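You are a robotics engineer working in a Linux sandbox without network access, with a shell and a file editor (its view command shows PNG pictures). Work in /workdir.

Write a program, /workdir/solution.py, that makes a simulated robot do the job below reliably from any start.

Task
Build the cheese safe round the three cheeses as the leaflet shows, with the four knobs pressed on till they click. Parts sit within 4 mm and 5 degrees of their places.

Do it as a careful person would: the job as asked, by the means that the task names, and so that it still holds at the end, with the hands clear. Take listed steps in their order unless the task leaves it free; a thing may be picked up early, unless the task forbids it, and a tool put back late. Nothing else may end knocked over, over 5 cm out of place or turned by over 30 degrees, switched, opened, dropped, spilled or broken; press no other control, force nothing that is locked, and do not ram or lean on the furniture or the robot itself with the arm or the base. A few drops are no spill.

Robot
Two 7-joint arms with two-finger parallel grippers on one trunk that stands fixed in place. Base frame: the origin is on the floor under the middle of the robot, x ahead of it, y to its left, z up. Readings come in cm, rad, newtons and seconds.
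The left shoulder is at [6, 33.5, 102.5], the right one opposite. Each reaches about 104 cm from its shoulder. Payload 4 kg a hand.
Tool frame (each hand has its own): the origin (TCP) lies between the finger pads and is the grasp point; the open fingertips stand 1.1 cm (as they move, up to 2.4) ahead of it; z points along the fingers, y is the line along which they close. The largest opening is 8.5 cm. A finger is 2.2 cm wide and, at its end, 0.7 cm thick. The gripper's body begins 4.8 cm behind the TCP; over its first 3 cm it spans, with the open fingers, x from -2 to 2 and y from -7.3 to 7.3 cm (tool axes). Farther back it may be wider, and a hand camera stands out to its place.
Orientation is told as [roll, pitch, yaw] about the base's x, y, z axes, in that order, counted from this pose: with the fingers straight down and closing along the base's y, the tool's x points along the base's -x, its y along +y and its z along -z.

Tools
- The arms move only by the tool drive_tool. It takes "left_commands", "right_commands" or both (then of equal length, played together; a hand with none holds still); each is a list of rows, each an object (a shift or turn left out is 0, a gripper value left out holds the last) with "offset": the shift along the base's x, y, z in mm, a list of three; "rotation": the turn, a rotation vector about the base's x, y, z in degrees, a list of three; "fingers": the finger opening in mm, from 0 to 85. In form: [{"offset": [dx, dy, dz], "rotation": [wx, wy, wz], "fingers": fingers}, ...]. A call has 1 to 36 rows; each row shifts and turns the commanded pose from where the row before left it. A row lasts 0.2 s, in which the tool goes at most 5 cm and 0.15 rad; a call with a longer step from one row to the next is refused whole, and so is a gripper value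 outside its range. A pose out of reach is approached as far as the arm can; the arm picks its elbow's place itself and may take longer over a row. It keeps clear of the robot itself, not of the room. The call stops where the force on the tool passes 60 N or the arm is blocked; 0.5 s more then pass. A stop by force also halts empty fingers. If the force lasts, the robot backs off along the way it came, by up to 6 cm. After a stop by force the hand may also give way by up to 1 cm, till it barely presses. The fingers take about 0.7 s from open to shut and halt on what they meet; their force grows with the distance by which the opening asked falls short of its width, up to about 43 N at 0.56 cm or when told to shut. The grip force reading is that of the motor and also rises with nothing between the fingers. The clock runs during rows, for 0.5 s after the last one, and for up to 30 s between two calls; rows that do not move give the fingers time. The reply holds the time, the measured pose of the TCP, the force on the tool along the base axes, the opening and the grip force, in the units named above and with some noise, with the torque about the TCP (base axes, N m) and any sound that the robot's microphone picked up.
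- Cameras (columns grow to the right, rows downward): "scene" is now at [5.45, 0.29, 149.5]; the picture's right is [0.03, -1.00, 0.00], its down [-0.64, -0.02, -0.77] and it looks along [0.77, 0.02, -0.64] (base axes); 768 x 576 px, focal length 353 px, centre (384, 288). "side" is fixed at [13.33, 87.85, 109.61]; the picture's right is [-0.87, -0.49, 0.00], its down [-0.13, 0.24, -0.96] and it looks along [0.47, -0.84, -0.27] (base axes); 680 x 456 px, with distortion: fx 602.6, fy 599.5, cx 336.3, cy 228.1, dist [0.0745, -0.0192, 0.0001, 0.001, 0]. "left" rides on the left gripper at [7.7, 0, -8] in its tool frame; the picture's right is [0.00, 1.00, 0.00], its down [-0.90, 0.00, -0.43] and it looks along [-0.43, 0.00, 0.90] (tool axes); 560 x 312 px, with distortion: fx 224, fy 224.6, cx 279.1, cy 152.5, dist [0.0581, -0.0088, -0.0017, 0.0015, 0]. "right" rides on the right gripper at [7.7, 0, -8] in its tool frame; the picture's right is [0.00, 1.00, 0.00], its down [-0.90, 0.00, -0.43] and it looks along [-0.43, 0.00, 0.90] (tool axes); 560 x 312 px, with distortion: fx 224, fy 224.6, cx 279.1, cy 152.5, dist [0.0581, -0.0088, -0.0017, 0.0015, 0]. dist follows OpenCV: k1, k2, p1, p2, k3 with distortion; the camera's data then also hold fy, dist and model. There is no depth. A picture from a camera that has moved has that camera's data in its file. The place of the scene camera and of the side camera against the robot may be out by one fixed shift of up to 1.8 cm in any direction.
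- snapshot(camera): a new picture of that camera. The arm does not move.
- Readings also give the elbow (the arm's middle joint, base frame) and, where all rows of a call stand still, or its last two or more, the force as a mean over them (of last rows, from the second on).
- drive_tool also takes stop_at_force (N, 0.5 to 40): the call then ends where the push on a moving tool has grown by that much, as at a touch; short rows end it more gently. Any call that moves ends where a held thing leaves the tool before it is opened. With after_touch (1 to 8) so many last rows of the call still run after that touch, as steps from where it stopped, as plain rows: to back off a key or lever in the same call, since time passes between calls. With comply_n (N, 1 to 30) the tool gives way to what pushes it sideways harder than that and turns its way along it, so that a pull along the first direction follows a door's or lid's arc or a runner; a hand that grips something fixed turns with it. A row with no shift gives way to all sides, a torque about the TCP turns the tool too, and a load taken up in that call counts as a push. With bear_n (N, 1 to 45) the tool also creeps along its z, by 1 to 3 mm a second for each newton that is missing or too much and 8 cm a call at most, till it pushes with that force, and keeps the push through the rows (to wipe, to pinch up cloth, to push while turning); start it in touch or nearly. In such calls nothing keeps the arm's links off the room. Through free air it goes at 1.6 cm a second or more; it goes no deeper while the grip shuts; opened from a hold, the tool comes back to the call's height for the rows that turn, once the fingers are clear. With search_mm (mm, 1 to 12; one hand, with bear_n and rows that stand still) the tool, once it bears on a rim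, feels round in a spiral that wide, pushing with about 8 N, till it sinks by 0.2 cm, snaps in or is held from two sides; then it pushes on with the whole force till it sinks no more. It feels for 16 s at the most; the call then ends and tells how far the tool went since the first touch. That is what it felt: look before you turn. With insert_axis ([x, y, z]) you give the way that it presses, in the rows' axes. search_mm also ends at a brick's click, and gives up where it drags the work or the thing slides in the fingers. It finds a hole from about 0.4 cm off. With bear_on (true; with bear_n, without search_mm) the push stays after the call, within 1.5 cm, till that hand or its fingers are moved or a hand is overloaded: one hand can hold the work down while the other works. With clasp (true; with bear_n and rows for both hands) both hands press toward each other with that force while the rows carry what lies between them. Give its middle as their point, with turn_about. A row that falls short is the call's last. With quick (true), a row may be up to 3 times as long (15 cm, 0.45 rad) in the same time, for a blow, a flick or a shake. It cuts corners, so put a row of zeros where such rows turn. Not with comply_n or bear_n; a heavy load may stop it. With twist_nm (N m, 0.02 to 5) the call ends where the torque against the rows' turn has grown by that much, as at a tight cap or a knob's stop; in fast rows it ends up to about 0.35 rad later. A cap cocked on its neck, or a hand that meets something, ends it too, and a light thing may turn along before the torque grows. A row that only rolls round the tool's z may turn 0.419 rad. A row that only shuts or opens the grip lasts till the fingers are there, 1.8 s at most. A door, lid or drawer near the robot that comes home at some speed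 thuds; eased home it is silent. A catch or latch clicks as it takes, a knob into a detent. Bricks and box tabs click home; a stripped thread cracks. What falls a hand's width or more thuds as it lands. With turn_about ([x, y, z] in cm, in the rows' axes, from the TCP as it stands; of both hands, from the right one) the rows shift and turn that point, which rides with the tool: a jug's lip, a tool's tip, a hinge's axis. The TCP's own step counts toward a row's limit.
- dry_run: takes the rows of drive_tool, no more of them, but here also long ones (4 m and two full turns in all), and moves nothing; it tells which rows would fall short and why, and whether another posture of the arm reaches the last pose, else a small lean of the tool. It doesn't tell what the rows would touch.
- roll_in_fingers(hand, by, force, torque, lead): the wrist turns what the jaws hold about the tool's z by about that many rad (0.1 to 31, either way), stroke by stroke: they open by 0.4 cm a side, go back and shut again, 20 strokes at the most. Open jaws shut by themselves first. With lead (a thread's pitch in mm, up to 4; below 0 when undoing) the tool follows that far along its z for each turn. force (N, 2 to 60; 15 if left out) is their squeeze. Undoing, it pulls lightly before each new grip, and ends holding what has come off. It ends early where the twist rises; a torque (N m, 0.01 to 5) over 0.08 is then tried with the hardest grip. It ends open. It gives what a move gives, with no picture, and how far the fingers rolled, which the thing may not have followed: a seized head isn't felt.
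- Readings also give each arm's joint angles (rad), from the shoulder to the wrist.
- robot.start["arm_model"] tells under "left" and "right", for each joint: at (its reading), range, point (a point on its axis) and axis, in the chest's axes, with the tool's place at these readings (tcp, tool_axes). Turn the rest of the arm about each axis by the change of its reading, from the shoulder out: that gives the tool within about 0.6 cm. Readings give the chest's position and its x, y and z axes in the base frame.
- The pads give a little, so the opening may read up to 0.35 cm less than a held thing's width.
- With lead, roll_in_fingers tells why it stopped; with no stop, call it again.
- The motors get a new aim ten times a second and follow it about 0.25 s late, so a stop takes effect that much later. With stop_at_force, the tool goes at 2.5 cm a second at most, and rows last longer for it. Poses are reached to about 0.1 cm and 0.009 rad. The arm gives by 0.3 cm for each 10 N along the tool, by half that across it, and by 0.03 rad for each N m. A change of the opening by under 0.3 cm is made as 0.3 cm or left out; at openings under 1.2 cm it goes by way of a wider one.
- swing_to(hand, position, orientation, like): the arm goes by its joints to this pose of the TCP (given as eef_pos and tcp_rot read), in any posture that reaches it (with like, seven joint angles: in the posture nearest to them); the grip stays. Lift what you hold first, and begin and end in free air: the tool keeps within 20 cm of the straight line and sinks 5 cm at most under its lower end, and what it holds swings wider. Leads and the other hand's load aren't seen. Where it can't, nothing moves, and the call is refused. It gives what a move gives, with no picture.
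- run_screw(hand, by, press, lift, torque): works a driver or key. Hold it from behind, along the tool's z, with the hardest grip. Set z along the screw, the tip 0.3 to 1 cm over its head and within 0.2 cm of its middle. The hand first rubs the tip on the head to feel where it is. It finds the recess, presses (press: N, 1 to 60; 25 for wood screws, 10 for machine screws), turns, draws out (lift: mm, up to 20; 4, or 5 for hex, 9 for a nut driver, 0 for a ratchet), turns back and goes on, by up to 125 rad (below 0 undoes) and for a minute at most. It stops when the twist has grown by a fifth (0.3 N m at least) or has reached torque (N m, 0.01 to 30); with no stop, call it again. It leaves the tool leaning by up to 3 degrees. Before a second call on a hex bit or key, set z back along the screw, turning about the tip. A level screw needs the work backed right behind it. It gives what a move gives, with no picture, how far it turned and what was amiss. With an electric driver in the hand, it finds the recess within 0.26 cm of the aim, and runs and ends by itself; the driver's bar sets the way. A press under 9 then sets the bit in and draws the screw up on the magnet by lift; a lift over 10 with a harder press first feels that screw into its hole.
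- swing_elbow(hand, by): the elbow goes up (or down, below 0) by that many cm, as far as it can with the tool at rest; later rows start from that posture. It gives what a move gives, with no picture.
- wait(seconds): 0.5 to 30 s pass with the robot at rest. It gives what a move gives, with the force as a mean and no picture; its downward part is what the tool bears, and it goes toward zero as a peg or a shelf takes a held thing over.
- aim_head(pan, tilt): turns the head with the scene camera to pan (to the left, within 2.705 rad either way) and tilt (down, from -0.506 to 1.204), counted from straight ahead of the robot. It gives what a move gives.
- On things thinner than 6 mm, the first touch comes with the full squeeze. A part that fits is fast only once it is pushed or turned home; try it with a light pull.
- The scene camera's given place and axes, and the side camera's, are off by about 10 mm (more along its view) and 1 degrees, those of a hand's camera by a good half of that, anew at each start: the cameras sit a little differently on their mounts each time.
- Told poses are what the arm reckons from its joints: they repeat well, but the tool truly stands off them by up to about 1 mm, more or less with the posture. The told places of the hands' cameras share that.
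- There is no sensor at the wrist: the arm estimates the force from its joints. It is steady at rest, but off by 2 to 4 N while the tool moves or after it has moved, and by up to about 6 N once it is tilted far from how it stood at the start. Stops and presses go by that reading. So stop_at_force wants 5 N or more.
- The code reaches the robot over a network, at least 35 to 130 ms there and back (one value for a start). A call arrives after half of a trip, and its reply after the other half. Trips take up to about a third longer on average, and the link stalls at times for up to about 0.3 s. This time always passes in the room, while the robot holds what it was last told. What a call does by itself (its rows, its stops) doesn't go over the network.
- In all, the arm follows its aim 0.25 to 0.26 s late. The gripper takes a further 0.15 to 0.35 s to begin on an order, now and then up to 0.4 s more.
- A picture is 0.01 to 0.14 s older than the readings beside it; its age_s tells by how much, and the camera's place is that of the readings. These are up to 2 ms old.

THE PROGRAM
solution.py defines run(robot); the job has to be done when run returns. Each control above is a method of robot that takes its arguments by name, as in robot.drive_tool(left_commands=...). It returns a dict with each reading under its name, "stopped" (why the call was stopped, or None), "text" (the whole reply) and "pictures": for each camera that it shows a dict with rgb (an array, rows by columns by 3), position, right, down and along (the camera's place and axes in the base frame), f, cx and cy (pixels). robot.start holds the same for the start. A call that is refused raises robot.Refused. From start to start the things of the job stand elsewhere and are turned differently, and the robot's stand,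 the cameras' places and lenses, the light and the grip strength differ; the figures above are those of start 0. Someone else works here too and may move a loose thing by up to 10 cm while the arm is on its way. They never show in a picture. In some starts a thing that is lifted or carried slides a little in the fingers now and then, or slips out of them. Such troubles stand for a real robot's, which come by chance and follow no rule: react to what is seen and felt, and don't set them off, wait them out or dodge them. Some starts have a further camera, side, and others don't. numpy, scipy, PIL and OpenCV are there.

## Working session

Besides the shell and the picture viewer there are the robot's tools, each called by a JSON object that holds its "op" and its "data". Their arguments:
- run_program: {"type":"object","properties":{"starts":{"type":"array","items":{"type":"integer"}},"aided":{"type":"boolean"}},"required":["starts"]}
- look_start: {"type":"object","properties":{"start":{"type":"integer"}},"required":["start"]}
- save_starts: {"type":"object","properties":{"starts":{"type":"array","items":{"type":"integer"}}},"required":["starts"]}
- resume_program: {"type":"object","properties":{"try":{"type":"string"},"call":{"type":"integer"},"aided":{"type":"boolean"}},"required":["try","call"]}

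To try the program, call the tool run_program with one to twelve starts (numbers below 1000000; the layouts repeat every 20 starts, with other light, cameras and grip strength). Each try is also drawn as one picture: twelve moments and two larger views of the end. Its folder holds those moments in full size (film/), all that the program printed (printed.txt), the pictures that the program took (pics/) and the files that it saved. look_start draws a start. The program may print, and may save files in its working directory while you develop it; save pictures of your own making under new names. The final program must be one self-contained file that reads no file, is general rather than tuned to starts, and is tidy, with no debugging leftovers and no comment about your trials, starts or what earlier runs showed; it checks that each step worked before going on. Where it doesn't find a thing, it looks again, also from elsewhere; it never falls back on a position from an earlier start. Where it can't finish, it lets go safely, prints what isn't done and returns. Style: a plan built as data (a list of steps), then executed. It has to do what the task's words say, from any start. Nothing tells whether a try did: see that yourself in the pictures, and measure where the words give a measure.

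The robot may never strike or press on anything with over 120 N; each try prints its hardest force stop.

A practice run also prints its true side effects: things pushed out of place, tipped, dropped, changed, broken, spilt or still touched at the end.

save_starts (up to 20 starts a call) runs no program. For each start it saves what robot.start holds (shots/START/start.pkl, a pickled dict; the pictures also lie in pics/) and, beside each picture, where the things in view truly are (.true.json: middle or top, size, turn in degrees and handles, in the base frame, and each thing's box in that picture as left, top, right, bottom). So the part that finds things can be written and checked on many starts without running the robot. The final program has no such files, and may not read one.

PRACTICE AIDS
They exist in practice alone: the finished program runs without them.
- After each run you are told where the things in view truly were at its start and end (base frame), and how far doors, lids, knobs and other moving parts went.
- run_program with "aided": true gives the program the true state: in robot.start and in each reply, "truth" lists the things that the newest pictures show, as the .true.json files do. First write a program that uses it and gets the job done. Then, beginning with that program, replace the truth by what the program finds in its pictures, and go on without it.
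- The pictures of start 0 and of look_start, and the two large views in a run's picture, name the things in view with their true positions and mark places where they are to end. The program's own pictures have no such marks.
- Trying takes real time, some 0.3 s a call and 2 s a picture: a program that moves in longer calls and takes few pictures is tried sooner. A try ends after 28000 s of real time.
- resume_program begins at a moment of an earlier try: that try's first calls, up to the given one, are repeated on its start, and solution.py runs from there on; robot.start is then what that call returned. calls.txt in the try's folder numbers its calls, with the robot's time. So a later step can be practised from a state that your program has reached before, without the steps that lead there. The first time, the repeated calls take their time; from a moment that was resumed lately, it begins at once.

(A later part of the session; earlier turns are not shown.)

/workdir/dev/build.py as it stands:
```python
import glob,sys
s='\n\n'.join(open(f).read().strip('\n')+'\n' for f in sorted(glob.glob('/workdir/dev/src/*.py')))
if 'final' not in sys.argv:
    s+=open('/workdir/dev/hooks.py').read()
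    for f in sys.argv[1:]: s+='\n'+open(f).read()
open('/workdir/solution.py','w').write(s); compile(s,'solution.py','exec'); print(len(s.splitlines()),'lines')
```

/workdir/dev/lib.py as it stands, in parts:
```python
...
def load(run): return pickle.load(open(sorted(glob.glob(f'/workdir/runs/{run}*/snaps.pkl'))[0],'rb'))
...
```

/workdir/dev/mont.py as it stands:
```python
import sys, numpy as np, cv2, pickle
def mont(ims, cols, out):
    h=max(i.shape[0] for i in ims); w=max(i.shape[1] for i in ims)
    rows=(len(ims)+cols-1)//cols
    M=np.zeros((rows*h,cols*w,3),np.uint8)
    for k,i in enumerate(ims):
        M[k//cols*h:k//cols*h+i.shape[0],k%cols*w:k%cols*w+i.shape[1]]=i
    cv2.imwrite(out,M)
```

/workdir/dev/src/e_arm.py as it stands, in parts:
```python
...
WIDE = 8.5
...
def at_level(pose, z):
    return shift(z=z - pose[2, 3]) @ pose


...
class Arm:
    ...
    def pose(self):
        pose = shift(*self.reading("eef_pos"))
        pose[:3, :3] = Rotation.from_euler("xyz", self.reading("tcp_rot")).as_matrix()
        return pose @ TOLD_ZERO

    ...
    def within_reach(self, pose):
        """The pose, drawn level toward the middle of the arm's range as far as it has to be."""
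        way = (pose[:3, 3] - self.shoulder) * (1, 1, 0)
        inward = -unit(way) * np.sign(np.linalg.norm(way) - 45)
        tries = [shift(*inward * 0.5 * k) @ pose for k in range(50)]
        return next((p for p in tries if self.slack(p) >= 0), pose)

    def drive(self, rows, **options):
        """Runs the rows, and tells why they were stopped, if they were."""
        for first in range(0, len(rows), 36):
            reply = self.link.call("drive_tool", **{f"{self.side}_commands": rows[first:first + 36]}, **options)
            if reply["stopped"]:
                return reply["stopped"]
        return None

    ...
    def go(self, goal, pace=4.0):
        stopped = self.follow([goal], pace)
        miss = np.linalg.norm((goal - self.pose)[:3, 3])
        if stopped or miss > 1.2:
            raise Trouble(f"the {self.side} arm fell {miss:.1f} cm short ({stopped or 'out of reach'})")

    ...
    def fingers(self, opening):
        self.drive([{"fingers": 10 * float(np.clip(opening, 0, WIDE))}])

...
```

```bash
cd /workdir && cat dev/src/e_arm.py dev/src/f_job.py
```

```text
# ---------------------------------------------------------------- moving

DOWN = turn(x=180)          # fingers down, with the hand's camera on the far side
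TOLD_ZERO = turn(y=180)     # the tool's axes where its orientation reads zero
HOME_JOINTS = [0, 0.3, 0, 1.5, 0, 1.35, 0]
WIDE = 8.5


class Trouble(Exception):
    """Something did not work, and may be tried again."""


class Slipped(Trouble):
    """The held part has left the fingers."""


def hand_pose(position, heading=0.0, lean=0.0):
    """Fingers down, the camera toward the heading, and the camera's side raised by the lean."""
    return shift(*position) @ turn(z=heading) @ turn(y=-lean) @ DOWN


def heading_of(pose):
    return yaw_of(pose @ DOWN)


def at_level(pose, z):
    return shift(z=z - pose[2, 3]) @ pose


class Link:
    """The robot and its newest readings."""

    def __init__(self, robot):
        self.robot, self.readings = robot, robot.start

    def call(self, tool, **arguments):
        try:
            self.readings = getattr(self.robot, tool)(**arguments)
        except self.robot.Refused as refusal:
            raise Trouble(f"{tool} was refused: {refusal}")
        return self.readings

    def picture(self, camera):
        self.call("wait", seconds=0.5)
        return self.robot.snapshot(camera=camera)["pictures"][camera]


class Arm:
    def __init__(self, link, side):
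        self.link, self.side = link, side
        self.outward = 1 if side == "left" else -1
        self.mount = np.eye(4)
        model = link.robot.start["arm_model"][side]
        shoulder, elbow, wrist = np.array(model["point"])[[1, 3, 5]]
        self.shoulder = shoulder + link.readings["chest position"]
        self.upper, self.fore = np.linalg.norm(elbow - shoulder), np.linalg.norm(wrist - elbow)
        self.tool_length = np.linalg.norm(model["tcp"] - wrist)
        self.home = hand_pose(self.shoulder + (32, 8.5 * self.outward, 5.5))

    def reading(self, name):
        return self.link.readings[f"{self.side}_{name}"]

    @property
    def pose(self):
        pose = shift(*self.reading("eef_pos"))
        pose[:3, :3] = Rotation.from_euler("xyz", self.reading("tcp_rot")).as_matrix()
        return pose @ TOLD_ZERO

    def slack(self, pose):
        """How far inside the arm's limits a pose lies, in about cm; below 0 it is out of reach."""
        wrist = pose[:3, 3] - self.tool_length * pose[:3, 2] - self.shoulder
        span = np.linalg.norm(wrist)
        stretch = min(self.upper + self.fore - 1.3 - span, span - 26.5)
        if stretch < 0:
            return stretch
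        to_elbow = (span ** 2 + self.upper ** 2 - self.fore ** 2) / (2 * span)
        upward = unit(np.cross(wrist, np.cross((0, 0, 1), wrist)))
        elbow = to_elbow * unit(wrist) + np.sqrt(self.upper ** 2 - to_elbow ** 2) * upward
        bend = np.degrees(np.arccos(np.clip(unit(wrist - elbow) @ pose[:3, 2], -1, 1)))
        twist = heading_of(pose) - np.degrees(np.arctan2(wrist[1], wrist[0]))
        return min(stretch, (114 - bend) / 4, (bend - 10) / 4, (155 - abs(twist)) / 8, (170 - abs(heading_of(pose))) / 8)

    def within_reach(self, pose):
        """The pose, drawn level toward the middle of the arm's range as far as it has to be."""
        way = (pose[:3, 3] - self.shoulder) * (1, 1, 0)
        inward = -unit(way) * np.sign(np.linalg.norm(way) - 45)
        tries = [shift(*inward * 0.5 * k) @ pose for k in range(50)]
        return next((p for p in tries if self.slack(p) >= 0), pose)

    def drive(self, rows, **options):
        """Runs the rows, and tells why they were stopped, if they were."""
        for first in range(0, len(rows), 36):
            reply = self.link.call("drive_tool", **{f"{self.side}_commands": rows[first:first + 36]}, **options)
            if reply["stopped"]:
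                return reply["stopped"]
        return None

    def rows(self, start, goal, pace):
        """A straight line on which the camera never swings round past the robot's side."""
        swing = heading_of(goal) - heading_of(start)
        tilt = rotation_vector(turn(z=-swing) @ goal @ inverse(start))
        way = goal[:3, 3] - start[:3, 3]
        count = int(max(np.linalg.norm(way) / pace, (abs(swing) + np.linalg.norm(tilt)) / min(8, 5 * pace))) + 1
        turns = [turn(z=swing * k / count) @ turn(*tilt * k / count) for k in range(count + 1)]
        return [{"offset": list(10 * way / count), "rotation": list(rotation_vector(b @ a.T))}
                for a, b in zip(turns, turns[1:])]

    def follow(self, goals, pace=4.0, **options):
        path = [self.pose, *goals]
        return self.drive([row for a, b in zip(path, path[1:]) for row in self.rows(a, b, pace)], **options)

    def go(self, goal, pace=4.0):
        stopped = self.follow([goal], pace)
        miss = np.linalg.norm((goal - self.pose)[:3, 3])
        if stopped or miss > 1.2:
            raise Trouble(f"the {self.side} arm fell {miss:.1f} cm short ({stopped or 'out of reach'})")

    def travel(self, goal, height):
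        """Up to the height, across and down."""
        start = self.pose
        if apart(start, goal) > 1.5 or abs(heading_of(goal) - heading_of(start)) > 8:
            if start[2, 3] < height - 0.3:
                self.go(self.within_reach(at_level(start, height)))
            if goal[2, 3] < height - 0.3:
                self.go(self.within_reach(at_level(goal, height)))
        self.go(goal)

    def settle(self, goal, point, tolerance=0.035):
        """Works off what friction in the joints leaves, till a point of the tool's is over its place."""
        for attempt in range(7):
            error = apply(goal, point) - apply(self.pose, point)
            tilt = rotation_vector(goal @ inverse(self.pose))
            if np.linalg.norm(error[:2]) < tolerance * (1 + attempt / 6) and np.linalg.norm(tilt) < 0.6:
                return
            tilt *= np.linalg.norm(tilt) > 0.3 and attempt < 3 or np.linalg.norm(tilt) >= 0.6
            error -= np.cross(np.radians(tilt), self.pose[:3, :3] @ point)
            self.drive([{"offset": list(10 * (0.9 if attempt == 0 else 0.6) * error), "rotation": list(0.8 * tilt)}])

    def feel(self, goals, force=8.0, pace=0.15):
        """Creeps through the goals, and tells whether something stopped the tool."""
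        return bool(self.follow(goals, pace, stop_at_force=force))

    def fingers(self, opening):
        self.drive([{"fingers": 10 * float(np.clip(opening, 0, WIDE))}])

    def swing_home(self):
        self.link.call("swing_to", hand=self.side, position=list(self.home[:3, 3]), like=HOME_JOINTS,
                       orientation=list(Rotation.from_matrix((self.home @ TOLD_ZERO)[:3, :3]).as_euler("xyz")))

    def looking_at(self, point, heading, lean, distance):
        """The pose that shows a point in the middle of the picture, under the fingertips."""
        pose = hand_pose(point, heading, lean)
        return self.within_reach(pose @ shift(*-(np.array([7.7, 0, -8]) + distance * unit(np.array([-0.33, 0, 1])))))

    def view(self):
        picture = self.link.picture(self.side)
        return View(picture, self.mount, [(finger_shape(self.reading("width")), self.pose)])


# ---------------------------------------------------------------- the job

CLEAR = TABLE + 17.5        # nothing of the job stands higher
SEEN = 0.42                 # the least support that counts as a sighting
LEANS = (0, 5, 10, 15, 20, 25)


@dataclass(eq=False)
class Part:
    kind: Kind
    pose: np.ndarray        # in the base frame while it is loose, in the floor's once it is built in


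@dataclass
class Grasp:
    part: Part
    grip: np.ndarray        # the tool in the part's frame
    seat: np.ndarray        # the part in the floor's frame
    pitch: float            # how far the hand leans off a thin part's plane to reach it
    cost: float = 0.0

    @property
    def tool(self):
        """The tool as it takes the part, which it draws upright."""
        kind = self.part.kind
        held = apply(self.part.pose, (0, 0, kind.hold))
        upright = shift(*held) @ turn(z=yaw_of(self.part.pose))
        return upright @ turn(y=self.pitch) @ shift(z=-kind.hold) @ self.grip


def attitudes(kind, about=0.0, within=180.0):
    if kind.period == 0:
        return [np.eye(4)]
    half = min(within, kind.period / 2)
    return [turn(z=about + yaw) for yaw in np.arange(-half, half, kind.yaw_step)]


class Job:
    def __init__(self, robot):
        self.link = Link(robot)
        self.arms = {side: Arm(self.link, side) for side in ("left", "right")}
        self.floor = None
        self.loose, self.built = [], []
        self.held = None

    # ---- what is where

    def bodies(self, without=()):
        """The (shape, pose) pairs of all known parts but the floor."""
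        return ([(p.kind.shape, p.pose) for p in self.loose if p not in without] +
                [(p.kind.shape, self.floor @ p.pose) for p in self.built if p not in without])

    def frame(self):
        """The built parts that sit exactly, and so tell where the safe stands."""
        return [p for p in self.built if p.kind in (POST, ROOF)]

    def missing(self, kind):
        return kind.count - sum(p.kind is kind for p in self.loose + self.built)

    def recognise(self, view, kind, centre, radius, count=1, about=0.0, within=180.0, without=()):
        """Sightings of loose parts of a kind, near the centre."""
        with view.among(self.bodies(without)):
            found = detect(view, kind.shape, (*centre[:2], TRAY), radius, attitudes(kind, about, within),
                           count, kind.wobble, kind.period == 0)
        return [seen for seen in found if seen.support > SEEN]

    def see_safe(self, view, radius=0.0, blockers=()):
        """Brings the floor's pose up to date from a view, if that shows the safe."""
        frame = self.frame()
        shape = Assembly([(FLOOR.shape, np.eye(4))] + [(p.kind.shape, p.pose) for p in frame])
        with view.among(self.bodies(frame) + list(blockers)):
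            starts = [self.floor]
            if radius:
                starts += search(view, shape, self.floor[:3, 3], radius, attitudes(FLOOR, yaw_of(self.floor)), 5)
            seen = max((fit([view], shape, pose, [0.4, 0.4, 0.03, 0, 0, 1.5]) for pose in starts), key=lambda s: s.support)
        if seen.support > SEEN:
            self.floor = at_level(seen.pose, TABLE)
        return seen.support > SEEN

    def hints(self, kinds):
        """Where the head's camera sees parts of these kinds, the likeliest first."""
        view = View(self.link.picture("scene"))
        found = [seen for kind in kinds
                 for seen in detect(view, kind.shape, (60, 0, TABLE if kind is FLOOR else TRAY), 60,
                                    attitudes(kind), kind.count + 1, 0, kind.period == 0)]
        return [seen.pose for seen in sorted(found, key=lambda s: -s.support) if seen.support > 0.3]

    def lookouts(self, arm, places):
        """Views of the places from high up, each from several sides, then of the rest of the table."""
        sweep = [shift(x, arm.outward * y, TABLE) for y in (5, 35) for x in (42, 62)]
        visited = []
        for place in list(places) + sweep:
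            if all(apart(place, other) > 12 for other in visited):
                visited.append(place)
                for heading in (0, -70 * arm.outward, 60 * arm.outward):
                    pose = arm.looking_at((*place[:2, 3], TRAY), heading, 10, 34)
                    if arm.slack(pose) >= 0:
                        arm.travel(pose, CLEAR + 3)
                        yield arm.view(), place

    def use(self, side):
        """Sends the other arm home, out of the way."""
        for arm in self.arms.values():
            if arm.side != side and apart(arm.pose, arm.home) > 2:
                arm.travel(arm.home, CLEAR + 5)
        return self.arms.get(side)

    # ---- getting ready

    def get_ready(self):
        for arm in sorted(self.arms.values(), key=lambda arm: -arm.outward * arm.pose[1, 3]):
            arm.go(arm.within_reach(at_level(arm.pose, arm.home[2, 3])))
            arm.fingers(WIDE)
            arm.swing_home()
        self.link.call("aim_head", pan=0.0, tilt=0.95)

    def find_floor(self, side="right"):
        self.use(None)
        arm = self.arms[side]
        for view, place in self.lookouts(arm, self.hints([FLOOR]) if self.floor is None else [self.floor]):
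            known, self.floor = self.floor, shift(*place[:3, 3]) if self.floor is None else self.floor
            if self.see_safe(view, 20):
                return
            self.floor = known
        raise Trouble("the floor was not found")

    def take_stock(self, side):
        """Finds all loose parts of one hand's afresh."""
        self.use(None)
        kinds = [kind for kind in PARTS if kind.hand == side]
        self.loose = [p for p in self.loose if p.kind.hand != side]
        kinds = [kind for kind in kinds if self.missing(kind)]
        hints = self.hints(kinds)
        near = [pose for pose in hints if apart(pose, hints[0]) < 24]
        middle = [shift(*np.mean([pose[:3, 3] for pose in near], 0))] if near else []
        for view, place in self.lookouts(self.arms[side], middle + hints):
            for kind in kinds:
                if self.missing(kind):
                    for seen in self.recognise(view, kind, place[:3, 3], 24, kind.count):
                        if self.missing(kind) and all(apart(seen.pose, pose) > 2 for _, pose in self.bodies()):
                            self.loose.append(Part(kind, seen.pose))
            if not any(self.missing(kind) for kind in kinds):
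                return
        raise Trouble("not found: " + ", ".join(kind.name for kind in kinds if self.missing(kind)))

    def draw_floor_near(self):
        """Slides the floor toward the robot, with two fingertips behind it, if the arm can't work over it."""
        arm = self.use("right")
        start, way = self.floor, 0.0
        if apart(start, shift(*arm.shoulder)) < 61:
            return
        nearest = min(apply(inverse(start), p.pose[:3, 3])[0] for p in self.loose if p.kind.hand == "right")
        while apart(start @ shift(-way), shift(*arm.shoulder)) > 58 and way < min(11, -nearest - 4):
            way += 0.5
        for lean in (15, 20, 25, 30, 35, 40):
            behind = start @ hand_pose((11.3, 0, 1.3), 0, lean) @ shift(z=-pad_reach(WIDE))
            if arm.slack(shift(z=4) @ behind) > 0:
                break
        arm.travel(shift(z=4) @ behind, CLEAR)
        if not arm.feel([behind], 12, 0.5):
            arm.feel([start @ shift(-way - 0.9) @ inverse(start) @ behind], 25, 0.5)
        arm.go(start @ shift(0.6, 0, 4) @ inverse(start) @ arm.pose)
        self.floor = start @ shift(-way)
        arm.travel(arm.looking_at(self.floor[:3, 3], 0, 10, 28), CLEAR)
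        if not self.see_safe(arm.view(), 12):
            self.find_floor()

    def calibrate_camera(self, side):
        arm = self.use(side)
        views, poses = [], []
        for heading, lean in ((-100, 0), (-50, 20), (0, 0), (10, 30), (60, -10), (110, 10)):
            arm.travel(arm.looking_at(apply(self.floor, (0, 0, FLOOR_HEIGHT)), -heading * arm.outward, lean, 23), CLEAR + 1)
            view = arm.view()
            before = self.floor
            if not self.see_safe(view, 12):
                continue
            if apart(before, self.floor) > 3:
                views, poses = [], []
            views.append(view)
            poses.append(fit([view], FLOOR.shape, self.floor, [1, 1, 1, 1, 1, 2]).pose)
        if len(views) < 4:
            raise Trouble("the floor was not seen from enough sides")
        mount, floor, unexplained = calibrate(views, FLOOR.shape, poses)
        if unexplained > 0.15:
            raise Trouble("the views of the floor disagree")
        arm.mount, self.floor = mount, at_level(floor, TABLE)

    # ---- building a part in

    def carry_height(self, kind, grip):
        tallest = max([TABLE + 15] + [pose[2, 3] + shape.height for shape, pose in self.bodies()])
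        return tallest + 0.8 + grip[2, 3]

    def grasps(self, part, seat):
        """The ways of taking a part that the arm reaches at both ends, without the hand meeting anything."""
        kind, arm = part.kind, self.arms[part.kind.hand]
        hand = hand_points(kind.width + kind.play)
        tight = hand_points(kind.width + 0.8)
        others = self.bodies([part])

        def is_free(tool, points):
            points = apply(tool, points)
            return not any(shape.holds(apply(inverse(pose), points), 0.15) for shape, pose in others
                           if apart(pose, tool) < 25)

        turns = np.arange(0, 360, kind.period or 90)
        pitches = (0, 3, -3, 6, -6, 9, -9) if kind in (PANEL, DOOR) else (0,)
        options = []
        for heading, lean, again, pitch in itertools.product(kind.headings, LEANS, turns, pitches):
            grip = hand_pose((0, 0, kind.hold), heading, lean) @ shift(z=kind.bite - pad_reach(kind.width))
            grasp = Grasp(part, grip, seat @ turn(z=again), pitch)
            taking, leaving = grasp.tool, self.floor @ grasp.seat @ grip
            slack = min(arm.slack(pose) for pose in (
                taking, shift(z=max(kind.stands, 3)) @ taking, leaving, at_level(leaving, self.carry_height(kind, grip))))
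            grasp.cost = lean / 5 + abs(pitch) + 2 * max(0, 2 - slack) + abs(heading_of(leaving) - heading_of(taking)) / 400
            if slack >= 0:
                options.append((grasp, taking, leaving))
        return (grasp for grasp, taking, leaving in sorted(options, key=lambda o: o[0].cost)
                if is_free(taking, hand) and is_free(leaving, tight))

    def choose(self, kind, seat):
        best = [next(self.grasps(part, seat), None) for part in self.loose if part.kind is kind]
        best = [grasp for grasp in best if grasp]
        if not best:
            raise Trouble(f"there is no way to take the {kind.name} to its place")
        return min(best, key=lambda grasp: grasp.cost + apart(grasp.part.pose, self.floor) / 100)

    def approach(self, kind, seat):
        """Goes over a part and looks, till it is where the grasp expects it."""
        arm = self.use(kind.hand)
        for _ in range(5):
            if self.missing(kind):
                self.take_stock(kind.hand)
            grasp = self.choose(kind, seat)
            part, expected = grasp.part, grasp.tool
            arm.travel(arm.within_reach(shift(z=kind.shape.height - kind.hold + kind.bite + 4.5) @ expected), CLEAR + 2)
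            found = self.recognise(arm.view(), kind, part.pose[:3, 3], 1.8, without=[part])
            if not found:
                self.loose.remove(part)
                continue
            part.pose = aligned(found[0].pose, part.pose, kind.period)
            if apart(expected, grasp.tool) < 1 and abs(wrap(heading_of(expected) - heading_of(grasp.tool))) < 10:
                return grasp
        raise Trouble(f"the {kind.name} is not where it was seen")

    def pick(self, grasp):
        """Takes the part, and returns its pose in the tool's frame."""
        kind, arm, tool = grasp.part.kind, self.arms[grasp.part.kind.hand], grasp.tool
        arm.fingers(kind.width + kind.play)
        over = shift(z=kind.shape.height - kind.hold + kind.bite + 0.6) @ tool
        arm.go(over)
        arm.settle(over, (0, 0, 2), 0.08)
        if arm.feel([tool], 12, 0.4):
            arm.go(over)
            raise Trouble(f"the fingers met something on their way to the {kind.name}")
        arm.settle(tool, (0, 0, 2), 0.06)
        arm.fingers(kind.width - kind.squeeze)
        in_hand = inverse(grasp.grip)
        offset = apply(inverse(arm.pose), tool[:3, 3]) * (1, 0, 1)
        self.loose.remove(grasp.part)
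        if abs(arm.reading("width") - kind.width) > 0.42:
            arm.fingers(kind.width + kind.play)
            arm.go(over)
            raise Trouble(f"the fingers missed the {kind.name}")
        self.held = grasp
        arm.go(shift(z=max(kind.stands, 1)) @ arm.pose, 0.8)
        return shift(*offset) @ in_hand

    def see_held(self, view, kind, in_hand):
        """The held part's pose in the tool's frame, as the view shows it; it may have slid down."""
        tool = self.arms[kind.hand].pose
        pivot = tool @ shift(z=pad_reach(kind.width) - kind.bite)
        spread = [0.2, 0.04, 0.12, 0.3, 1.0 * (kind.period > 0), 0.3 * (kind.period > 0)]
        tries = [fit([view], kind.shape, shift(z=-slide) @ tool @ in_hand, spread, pivot) for slide in (0, 0.3, 0.6, 1.0)]
        tries[0].support += 0.04
        seen = max(tries, key=lambda s: s.support)
        return inverse(tool) @ seen.pose if seen.support > 0.3 else in_hand

    def line_up(self, grasp, in_hand):
        """Carries the part to the safe, and measures both in one picture."""
        kind, arm = grasp.part.kind, self.arms[grasp.part.kind.hand]
        for radius in (0, 3, 14):
            entry = shift(z=kind.entry) @ self.floor @ grasp.seat @ grasp.grip
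            toward, sideways, up = kind.glance
            side = min((1, -1), key=lambda s: apart(entry @ shift(y=s * sideways), shift(*arm.shoulder)))
            stand = hand_pose(entry[:3, 3], heading_of(entry)) @ shift(toward, side * sideways, -up)
            arm.travel(shift(*(stand - entry)[:3, 3]) @ entry, self.carry_height(kind, inverse(in_hand)))
            view = arm.view()
            in_hand = self.see_held(view, kind, in_hand)
            before = self.floor
            if self.see_safe(view, radius, [(kind.shape, arm.pose @ in_hand)]) and apart(before, self.floor) < 0.8:
                return in_hand
        raise Trouble("the safe is not where it was seen")

    def put_in(self, grasp, in_hand):
        kind, arm = grasp.part.kind, self.arms[grasp.part.kind.hand]
        for dx, dy in ((0, 0), (0, 0), (0.12, 0), (-0.12, 0), (0, 0.12), (0, -0.12)):
            in_hand = self.line_up(grasp, in_hand)
            seated = self.floor @ grasp.seat @ inverse(in_hand) @ shift(dx, dy)
            foot = in_hand[:3, 3]
            over = shift(z=kind.entry + 0.5) @ seated
            arm.go(at_level(over, max(arm.pose[2, 3], over[2, 3])))
            arm.go(over, 1.5)
            arm.settle(over, foot)
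            for _ in range(3):
                if kind.entry > 1:
                    arm.feel([shift(z=kind.entry - 0.6) @ seated], 7, 0.1)
                    if arm.pose[2, 3] > seated[2, 3] + kind.entry - 0.35:
                        break
                arm.feel([shift(z=-0.1) @ seated], 8, 0.3 if kind.entry > 3 else 0.15)
                if arm.pose[2, 3] < seated[2, 3] + 0.25:
                    return
            arm.go(at_level(arm.pose, over[2, 3] + 0.5), 1)
        raise Trouble(f"the {kind.name} would not go in")

    def let_go(self, grasp):
        kind, arm = grasp.part.kind, self.arms[grasp.part.kind.hand]
        arm.fingers(kind.width + 0.8)
        self.held = None
        arm.go(shift(z=kind.shape.height - kind.hold + kind.bite + 1) @ arm.pose, 1.5)

    def inspect(self, part):
        """How far a built part stands off its seat, in cm and degrees."""
        kind, arm = part.kind, self.arms[part.kind.hand]
        arm.go(arm.within_reach(at_level(arm.pose, max(arm.pose[2, 3] + 3, CLEAR + 2))))
        arm.fingers(WIDE)
        view = arm.view()
        self.see_safe(view, 1)
        with view.among(self.bodies([part]) + [(FLOOR.shape, self.floor)]):
            seen = fit([view], kind.shape, self.floor @ part.pose, [0.3, 0.3, 0.15, 1, 1, 3 * (kind.period > 0)])
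        return inverse(self.floor @ part.pose) @ seen.pose, seen.support

    def build_in(self, kind, seat):
        grasp = self.approach(kind, seat)
        self.put_in(grasp, self.pick(grasp))
        self.let_go(grasp)
        part = Part(kind, grasp.seat)
        self.built.append(part)
        self.inspect(part)


def aligned(pose, like, period):
    """Of the poses that look the same, the one turned most nearly like another."""
    off = yaw_of(pose) - yaw_of(like)
    return pose @ turn(z=(wrap(off, period) if period else 0) - off)


@dataclass(frozen=True)
class Step:
    what: str
    action: callable
    arguments: tuple = ()


def build(what, kind, x, y, z, yaw=0.0):
    return Step(what, Job.build_in, (kind, shift(x, y, z) @ turn(z=yaw)))


POST_FOOT = FLOOR_HEIGHT - TENON
ROOF_FOOT = POST_FOOT + POST_TOP
KNOB_FOOT = ROOF_FOOT + ROOF_THICKNESS

PLAN = [
    Step("move the arms aside", Job.get_ready),
    Step("find the floor", Job.find_floor),
    Step("find the posts, panels, door and knobs", Job.take_stock, ("right",)),
    Step("bring the floor within reach", Job.draw_floor_near),
    Step("calibrate the left camera", Job.calibrate_camera, ("left",)),
    Step("calibrate the right camera", Job.calibrate_camera, ("right",)),
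    build("back left post", POST, 7.2, 7.2, POST_FOOT, 0),
    build("back right post", POST, 7.2, -7.2, POST_FOOT, -90),
    build("front left post", POST, -7.2, 7.2, POST_FOOT, 90),
    build("front right post", POST, -7.2, -7.2, POST_FOOT, 180),
    Step("find the cheeses and the roof", Job.take_stock, ("left",)),
    build("camembert", CAMEMBERT, 2.4, 2.8, FLOOR_HEIGHT),
    build("blue cheese wedge", WEDGE, 2.4, -3.4, FLOOR_HEIGHT),
    build("gouda block", GOUDA, -3.4, 0, FLOOR_HEIGHT, -90),
    build("left panel", PANEL, 0, 7.2, FLOOR_HEIGHT, 90),
    build("back panel", PANEL, 7.2, 0, FLOOR_HEIGHT),
    build("right panel", PANEL, 0, -7.2, FLOOR_HEIGHT, 90),
    build("roof", ROOF, 0, 0, ROOF_FOOT),
    build("door", DOOR, -7.2, 0, FLOOR_HEIGHT),
    build("back left knob", KNOB, 7.8, 7.8, KNOB_FOOT),
    build("back right knob", KNOB, 7.8, -7.8, KNOB_FOOT),
    build("front left knob", KNOB, -7.8, 7.8, KNOB_FOOT),
    build("front right knob", KNOB, -7.8, -7.8, KNOB_FOOT),
    Step("take the hands clear", Job.use, (None,)),
]


def run(robot):
    job = Job(robot)
    for number, step in enumerate(PLAN):
        try:
            step.action(job, *step.arguments)
        except Trouble as trouble:
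            print(f"Stopped: {trouble}. Not done: " + "; ".join(s.what for s in PLAN[number:]))
            return
    print("The cheese safe is built.")
```

View /workdir/start0/pics/000_scene.png

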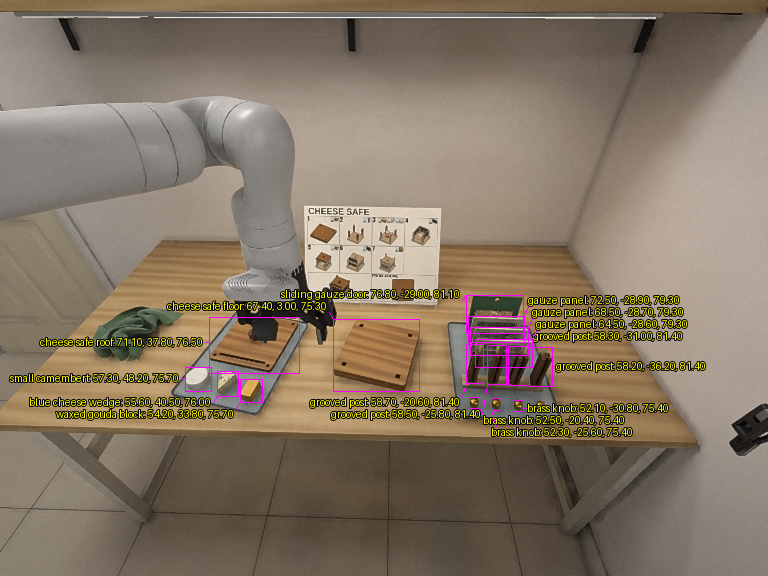

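```bash
cd /workdir && cat dev/lib.py dev/show.py dev/truth.py; ls runs; python3 - <<'E'
import pickle,numpy as np
for s in range(20):
    d=pickle.load(open(f'shots/{s}/start.pkl','rb'))
    print(s,np.round(d['left_eef_pos']),np.round(d['left_tcp_rot'],1),np.round(d['right_eef_pos']),np.round(d['right_tcp_rot'],1), np.round(d['chest position'],1))
E
```

```text
import glob, pickle, sys, os
for f in sorted(glob.glob('/workdir/dev/src/*.py')): exec(compile(open(f).read(),f,'exec'))
sys.path.insert(0,'/workdir/dev')
from mont import mont
np.set_printoptions(precision=3,suppress=True,linewidth=200)
def load(run): return pickle.load(open(sorted(glob.glob(f'/workdir/runs/{run}*/snaps.pkl'))[0],'rb'))
def TT(truth,name): return [t for t in truth if name in t['name']]
def toolpose(p):
    h=p['cam']; T=shift(*p['last'][h+'_eef_pos']); T[:3,:3]=Rotation.from_euler('xyz',p['last'][h+'_tcp_rot']).as_matrix()@np.diag([-1.,1,-1]); return T
def tpose(t,dyaw=90): return shift(*t['centre'][:2],t['foot_top_z'][0])@turn(z=t['yaw']+dyaw)
def overlay(v,items,sc=2,crop=None,pad=25,flip=True,label=None):
    im=v.image[:,:,::-1].clip(0,255).astype(np.uint8); px=[v.edges(s,T)[1] for s,T in items]; o=np.zeros(2)
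    if crop:
        a=np.concatenate(px) if sum(map(len,px)) else v.size[None]/2; c=(a.min(0)+a.max(0))/2 if crop is True or len(crop)==2 else np.array(crop[2:]); wh=(a.max(0)-a.min(0)+2*pad) if crop is True else np.array(crop[:2])
        wh=np.minimum(wh,v.size).astype(int); o=np.clip(c-wh/2,0,v.size-wh).astype(int); im=im[o[1]:o[1]+wh[1],o[0]:o[0]+wh[0]]
    im=cv2.resize(im,None,fx=sc,fy=sc,interpolation=cv2.INTER_CUBIC)
    for k,a in enumerate(px):
        for q in a: cv2.circle(im,tuple((((q-o+.5)*sc-.5)*16).astype(int).tolist()),20,[(0,255,0),(255,255,0),(255,0,255),(0,0,255)][k%4],-1,cv2.LINE_AA,4)
    if flip and v.size[1]==312: im=im[::-1,::-1].copy()
    if label is not None: cv2.putText(im,str(label),(5,18),0,.55,(0,255,255),1)
    return im
NAMES={'floor':'floor','post':'post','panel':'panel','door':'door','knob':'knob','roof':'roof','camembert':'camembert','wedge':'wedge','gouda':'gouda'}
def truthposes(T):
    out=[]
    for k in NAMES:
        for t in TT(T,k):
            P=tpose(t,0 if k in('post','wedge','gouda','camembert') else 90)
            if k=='door' and t['tilt']==3: P=P@shift(-.35)@turn(y=3)
            out.append((k,P))
    return out
SHAPES={k.name:k.shape for k in PARTS+(FLOOR,)}
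KINDS={k.name:k for k in PARTS+(FLOOR,)}
import sys; sys.path.insert(0,'/workdir/dev')
from mont import *
run=sys.argv[1]; ks=eval(sys.argv[2]); sc=float(sys.argv[3]) if len(sys.argv)>3 else 1.7
cols=int(sys.argv[4]) if len(sys.argv)>4 else 2
import glob
S=pickle.load(open(glob.glob(f'/workdir/runs/{run}*/snaps.pkl')[0],'rb'))
ims=[]
for k in ks:
    p=S[k]; i=p['rgb'][:,:,::-1]
    if i.shape[0]==312: i=i[::-1,::-1]
    i=cv2.resize(i.copy(),None,fx=sc,fy=sc,interpolation=cv2.INTER_CUBIC)
    cv2.putText(i,f"{k} {p.get('name')}",(5,20),0,.6,(0,255,255),1); ims.append(i)
mont(ims,cols,'/workdir/view/a.png')
import json, pickle, numpy as np
def truth(s):
    st=pickle.load(open(f'/workdir/shots/{s}/start.pkl','rb')); T={}
    for c in st['pictures']:
        for t in json.load(open(f'/workdir/shots/{s}/pics/000_{c}.true.json'))['things']:
            T[(t['name'],tuple(t['centre']))]=t
    return st,list(T.values())
def TT(truth,name): return [t for t in truth if name in t['name']]
002_start10
003_start10
004_start10
005_start10
007_start4
008_start31
009_start31
010_start1
010_start3
010_start5
010_start6
011_start10
011_start18
012_start31
013_start31
014_start31
0 [ 43.  16. 108.] [0. 0. 0.] [ 31. -57.  99.] [ 0.  0. -0.] [  0.   -0.  102.5]
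1 [ 51.  20. 105.] [-0. -0.  0.] [ 48. -25. 107.] [ 0. -0.  0.] [  0.    0.  102.5]
2 [ 50.  21. 100.] [0. 0. 0.] [ 43. -16. 109.] [0. 0. 0.] [ -0.    0.  102.5]
3 [52. 15. 99.] [0. 0. 0.] [ 45. -31. 104.] [0. 0. 0.] [  0.   -0.  102.5]
4 [52. 15. 99.] [ 0. -0.  0.] [ 44. -31. 107.] [-0. -0.  0.] [  0.    0.  102.5]
5 [ 50.  20. 101.] [0. 0. 0.] [ 47. -27. 104.] [0. 0. 0.] [ -0.   -0.  102.5]
6 [ 45.   8. 104.] [ 0. -0.  0.] [ 48. -40. 106.] [ 0. -0.  0.] [ -0.   -0.  102.5]
7 [ 44.  13. 106.] [0. 0. 0.] [ 54. -39. 104.] [ 0. -0.  0.] [  0.    0.  102.5]
8 [ 48.  25. 101.] [0. 0. 0.] [ 51. -19. 100.] [0. 0. 0.] [ -0.    0.  102.5]
9 [ 44.  13. 106.] [0. 0. 0.] [ 48. -26. 104.] [0. 0. 0.] [ -0.   -0.  102.5]
10 [ 47.  28. 103.] [ 0. -0.  0.] [ 52. -17. 103.] [-0.  0. -0.] [ -0.    0.  102.5]
11 [ 51.  20. 102.] [ 0. -0.  0.] [ 51. -19. 102.] [0. 0. 0.] [  0.    0.  102.5]
12 [ 43.  16. 109.] [0. 0. 0.] [ 44. -14. 105.] [-0.  0.  0.] [ -0.   -0.  102.5]
13 [ 44.  15. 106.] [-0.  0.  0.] [ 50. -20.  99.] [0. 0. 0.] [ -0.    0.  102.5]
14 [ 52.  16. 100.] [0. 0. 0.] [ 47. -28. 104.] [ 0. -0.  0.] [  0.    0.  102.5]
15 [52. 16. 99.] [0. 0. 0.] [ 50. -21. 101.] [0. 0. 0.] [ -0.   -0.  102.5]
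16 [ 50.  21. 104.] [ 0.  0. -0.] [ 50. -21. 100.] [ 0. -0. -0.] [  0.    0.  102.5]
17 [ 38.   2. 106.] [ 0.  0. -0.] [ 51. -48. 103.] [0. 0. 0.] [  0.    0.  102.5]
18 [ 53.  13. 100.] [0. 0. 0.] [ 36. -70. 102.] [0. 0. 0.] [ -0.   -0.  102.5]
19 [ 42.  18. 109.] [0. 0. 0.] [ 50. -20. 102.] [0. 0. 0.] [  0.   -0.  102.5]
```

```bash
cd /workdir && python3 - <<'E'
import re
p='dev/src/f_job.py'; s=open(p).read()
s=s.replace("""            arm.go(arm.within_reach(at_level(arm.pose, arm.home[2, 3])))
            arm.fingers(WIDE)
""","""            arm.rise(arm.home[2, 3] - 3)
            arm.fingers(WIDE)
""")
open(p,'w').write(s)
p='dev/src/e_arm.py'; s=open(p).read()
s=s.replace("""    def travel(self, goal, height):""","""    def rise(self, height):
        \"\"\"Straight up to the height, from whatever pose.\"\"\"
        way = height - self.pose[2, 3]
        if way > 0:
            count = int(way / 3) + 1
            self.drive([{"offset": [0, 0, 10 * way / count]}] * count)

    def travel(self, goal, height):""")
open(p,'w').write(s)
E
python3 dev/build.py
```

```text
1266 lines
```

{"op": "run_program", "data": {"starts": [31], "aided": true}}

```text
start 31: the program ran to its end; ended at 341 s after 226 calls; force stops 0; side effects: none; picture: runs/015_start31/film.png
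truly, at the start (base frame, cm): cheese safe floor middle [53.2, 5.3, 75.3], turned -82.0 degrees; grooved post middle [43.8, -21.0, 81.4], turned -78.0 degrees; grooved post middle [44.9, -26.1, 81.4], turned 12.0 degrees; grooved post middle [46.0, -31.2, 81.4], turned -78.0 degrees; grooved post middle [47.0, -36.3, 81.4], turned 12.0 degrees; gauze panel middle [51.4, -27.4, 79.3], turned -78.0 degrees; gauze panel middle [55.3, -26.6, 79.3], turned -78.0 degrees; gauze panel middle [59.2, -25.8, 79.3], turned -78.0 degrees; sliding gauze door middle [63.4, -24.9, 81.1], turned -78.0 degrees; small camembert middle [41.0, 44.0, 75.7], turned 1.0 degrees; blue cheese wedge middle [41.1, 36.2, 76.0], turned 1.0 degrees; waxed gouda block middle [41.2, 29.3, 75.7], turned 1.0 degrees; cheese safe roof middle [56.8, 36.9, 76.5], turned -89.0 degrees; brass knob middle [37.8, -22.3, 75.4], turned -78.0 degrees; brass knob middle [38.8, -27.3, 75.4], turned -78.0 degrees; brass knob middle [39.9, -32.4, 75.4], turned -78.0 degrees
truly, at the end (base frame, cm): cheese safe floor middle [48.7, 4.8, 75.3], turned -82.0 degrees; grooved post middle [54.8, 12.9, 81.9], turned 8.0 degrees; grooved post middle [40.6, 11.0, 81.9], turned 98.0 degrees; grooved post middle [56.8, -1.4, 81.9], turned -82.0 degrees; grooved post middle [42.5, -3.3, 81.9], turned -172.0 degrees; gauze panel middle [51.4, -27.4, 79.3], turned -78.0 degrees; gauze panel middle [55.3, -26.6, 79.3], turned -78.0 degrees; gauze panel middle [59.2, -25.8, 79.3], turned -78.0 degrees; sliding gauze door middle [63.5, -24.9, 81.1], turned -78.0 degrees; small camembert middle [41.0, 41.0, 75.7], turned -1.0 degrees; blue cheese wedge middle [41.1, 36.2, 76.0], turned 1.0 degrees; waxed gouda block middle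 [41.2, 29.3, 75.7], turned 1.0 degrees; cheese safe roof middle [56.8, 36.9, 76.5], turned -89.0 degrees; brass knob middle [37.8, -22.3, 75.4], turned -78.0 degrees; brass knob middle [38.8, -27.3, 75.4], turned -78.0 degrees; brass knob middle [39.9, -32.4, 75.4], turned -78.0 degrees
Stopped: the fingers missed the camembert. Not done: camembert; blue cheese wedge; gouda block; left panel; back panel; right panel; roof; door; back left knob; back right knob; front left knob; front right knob; take the hands clear
```

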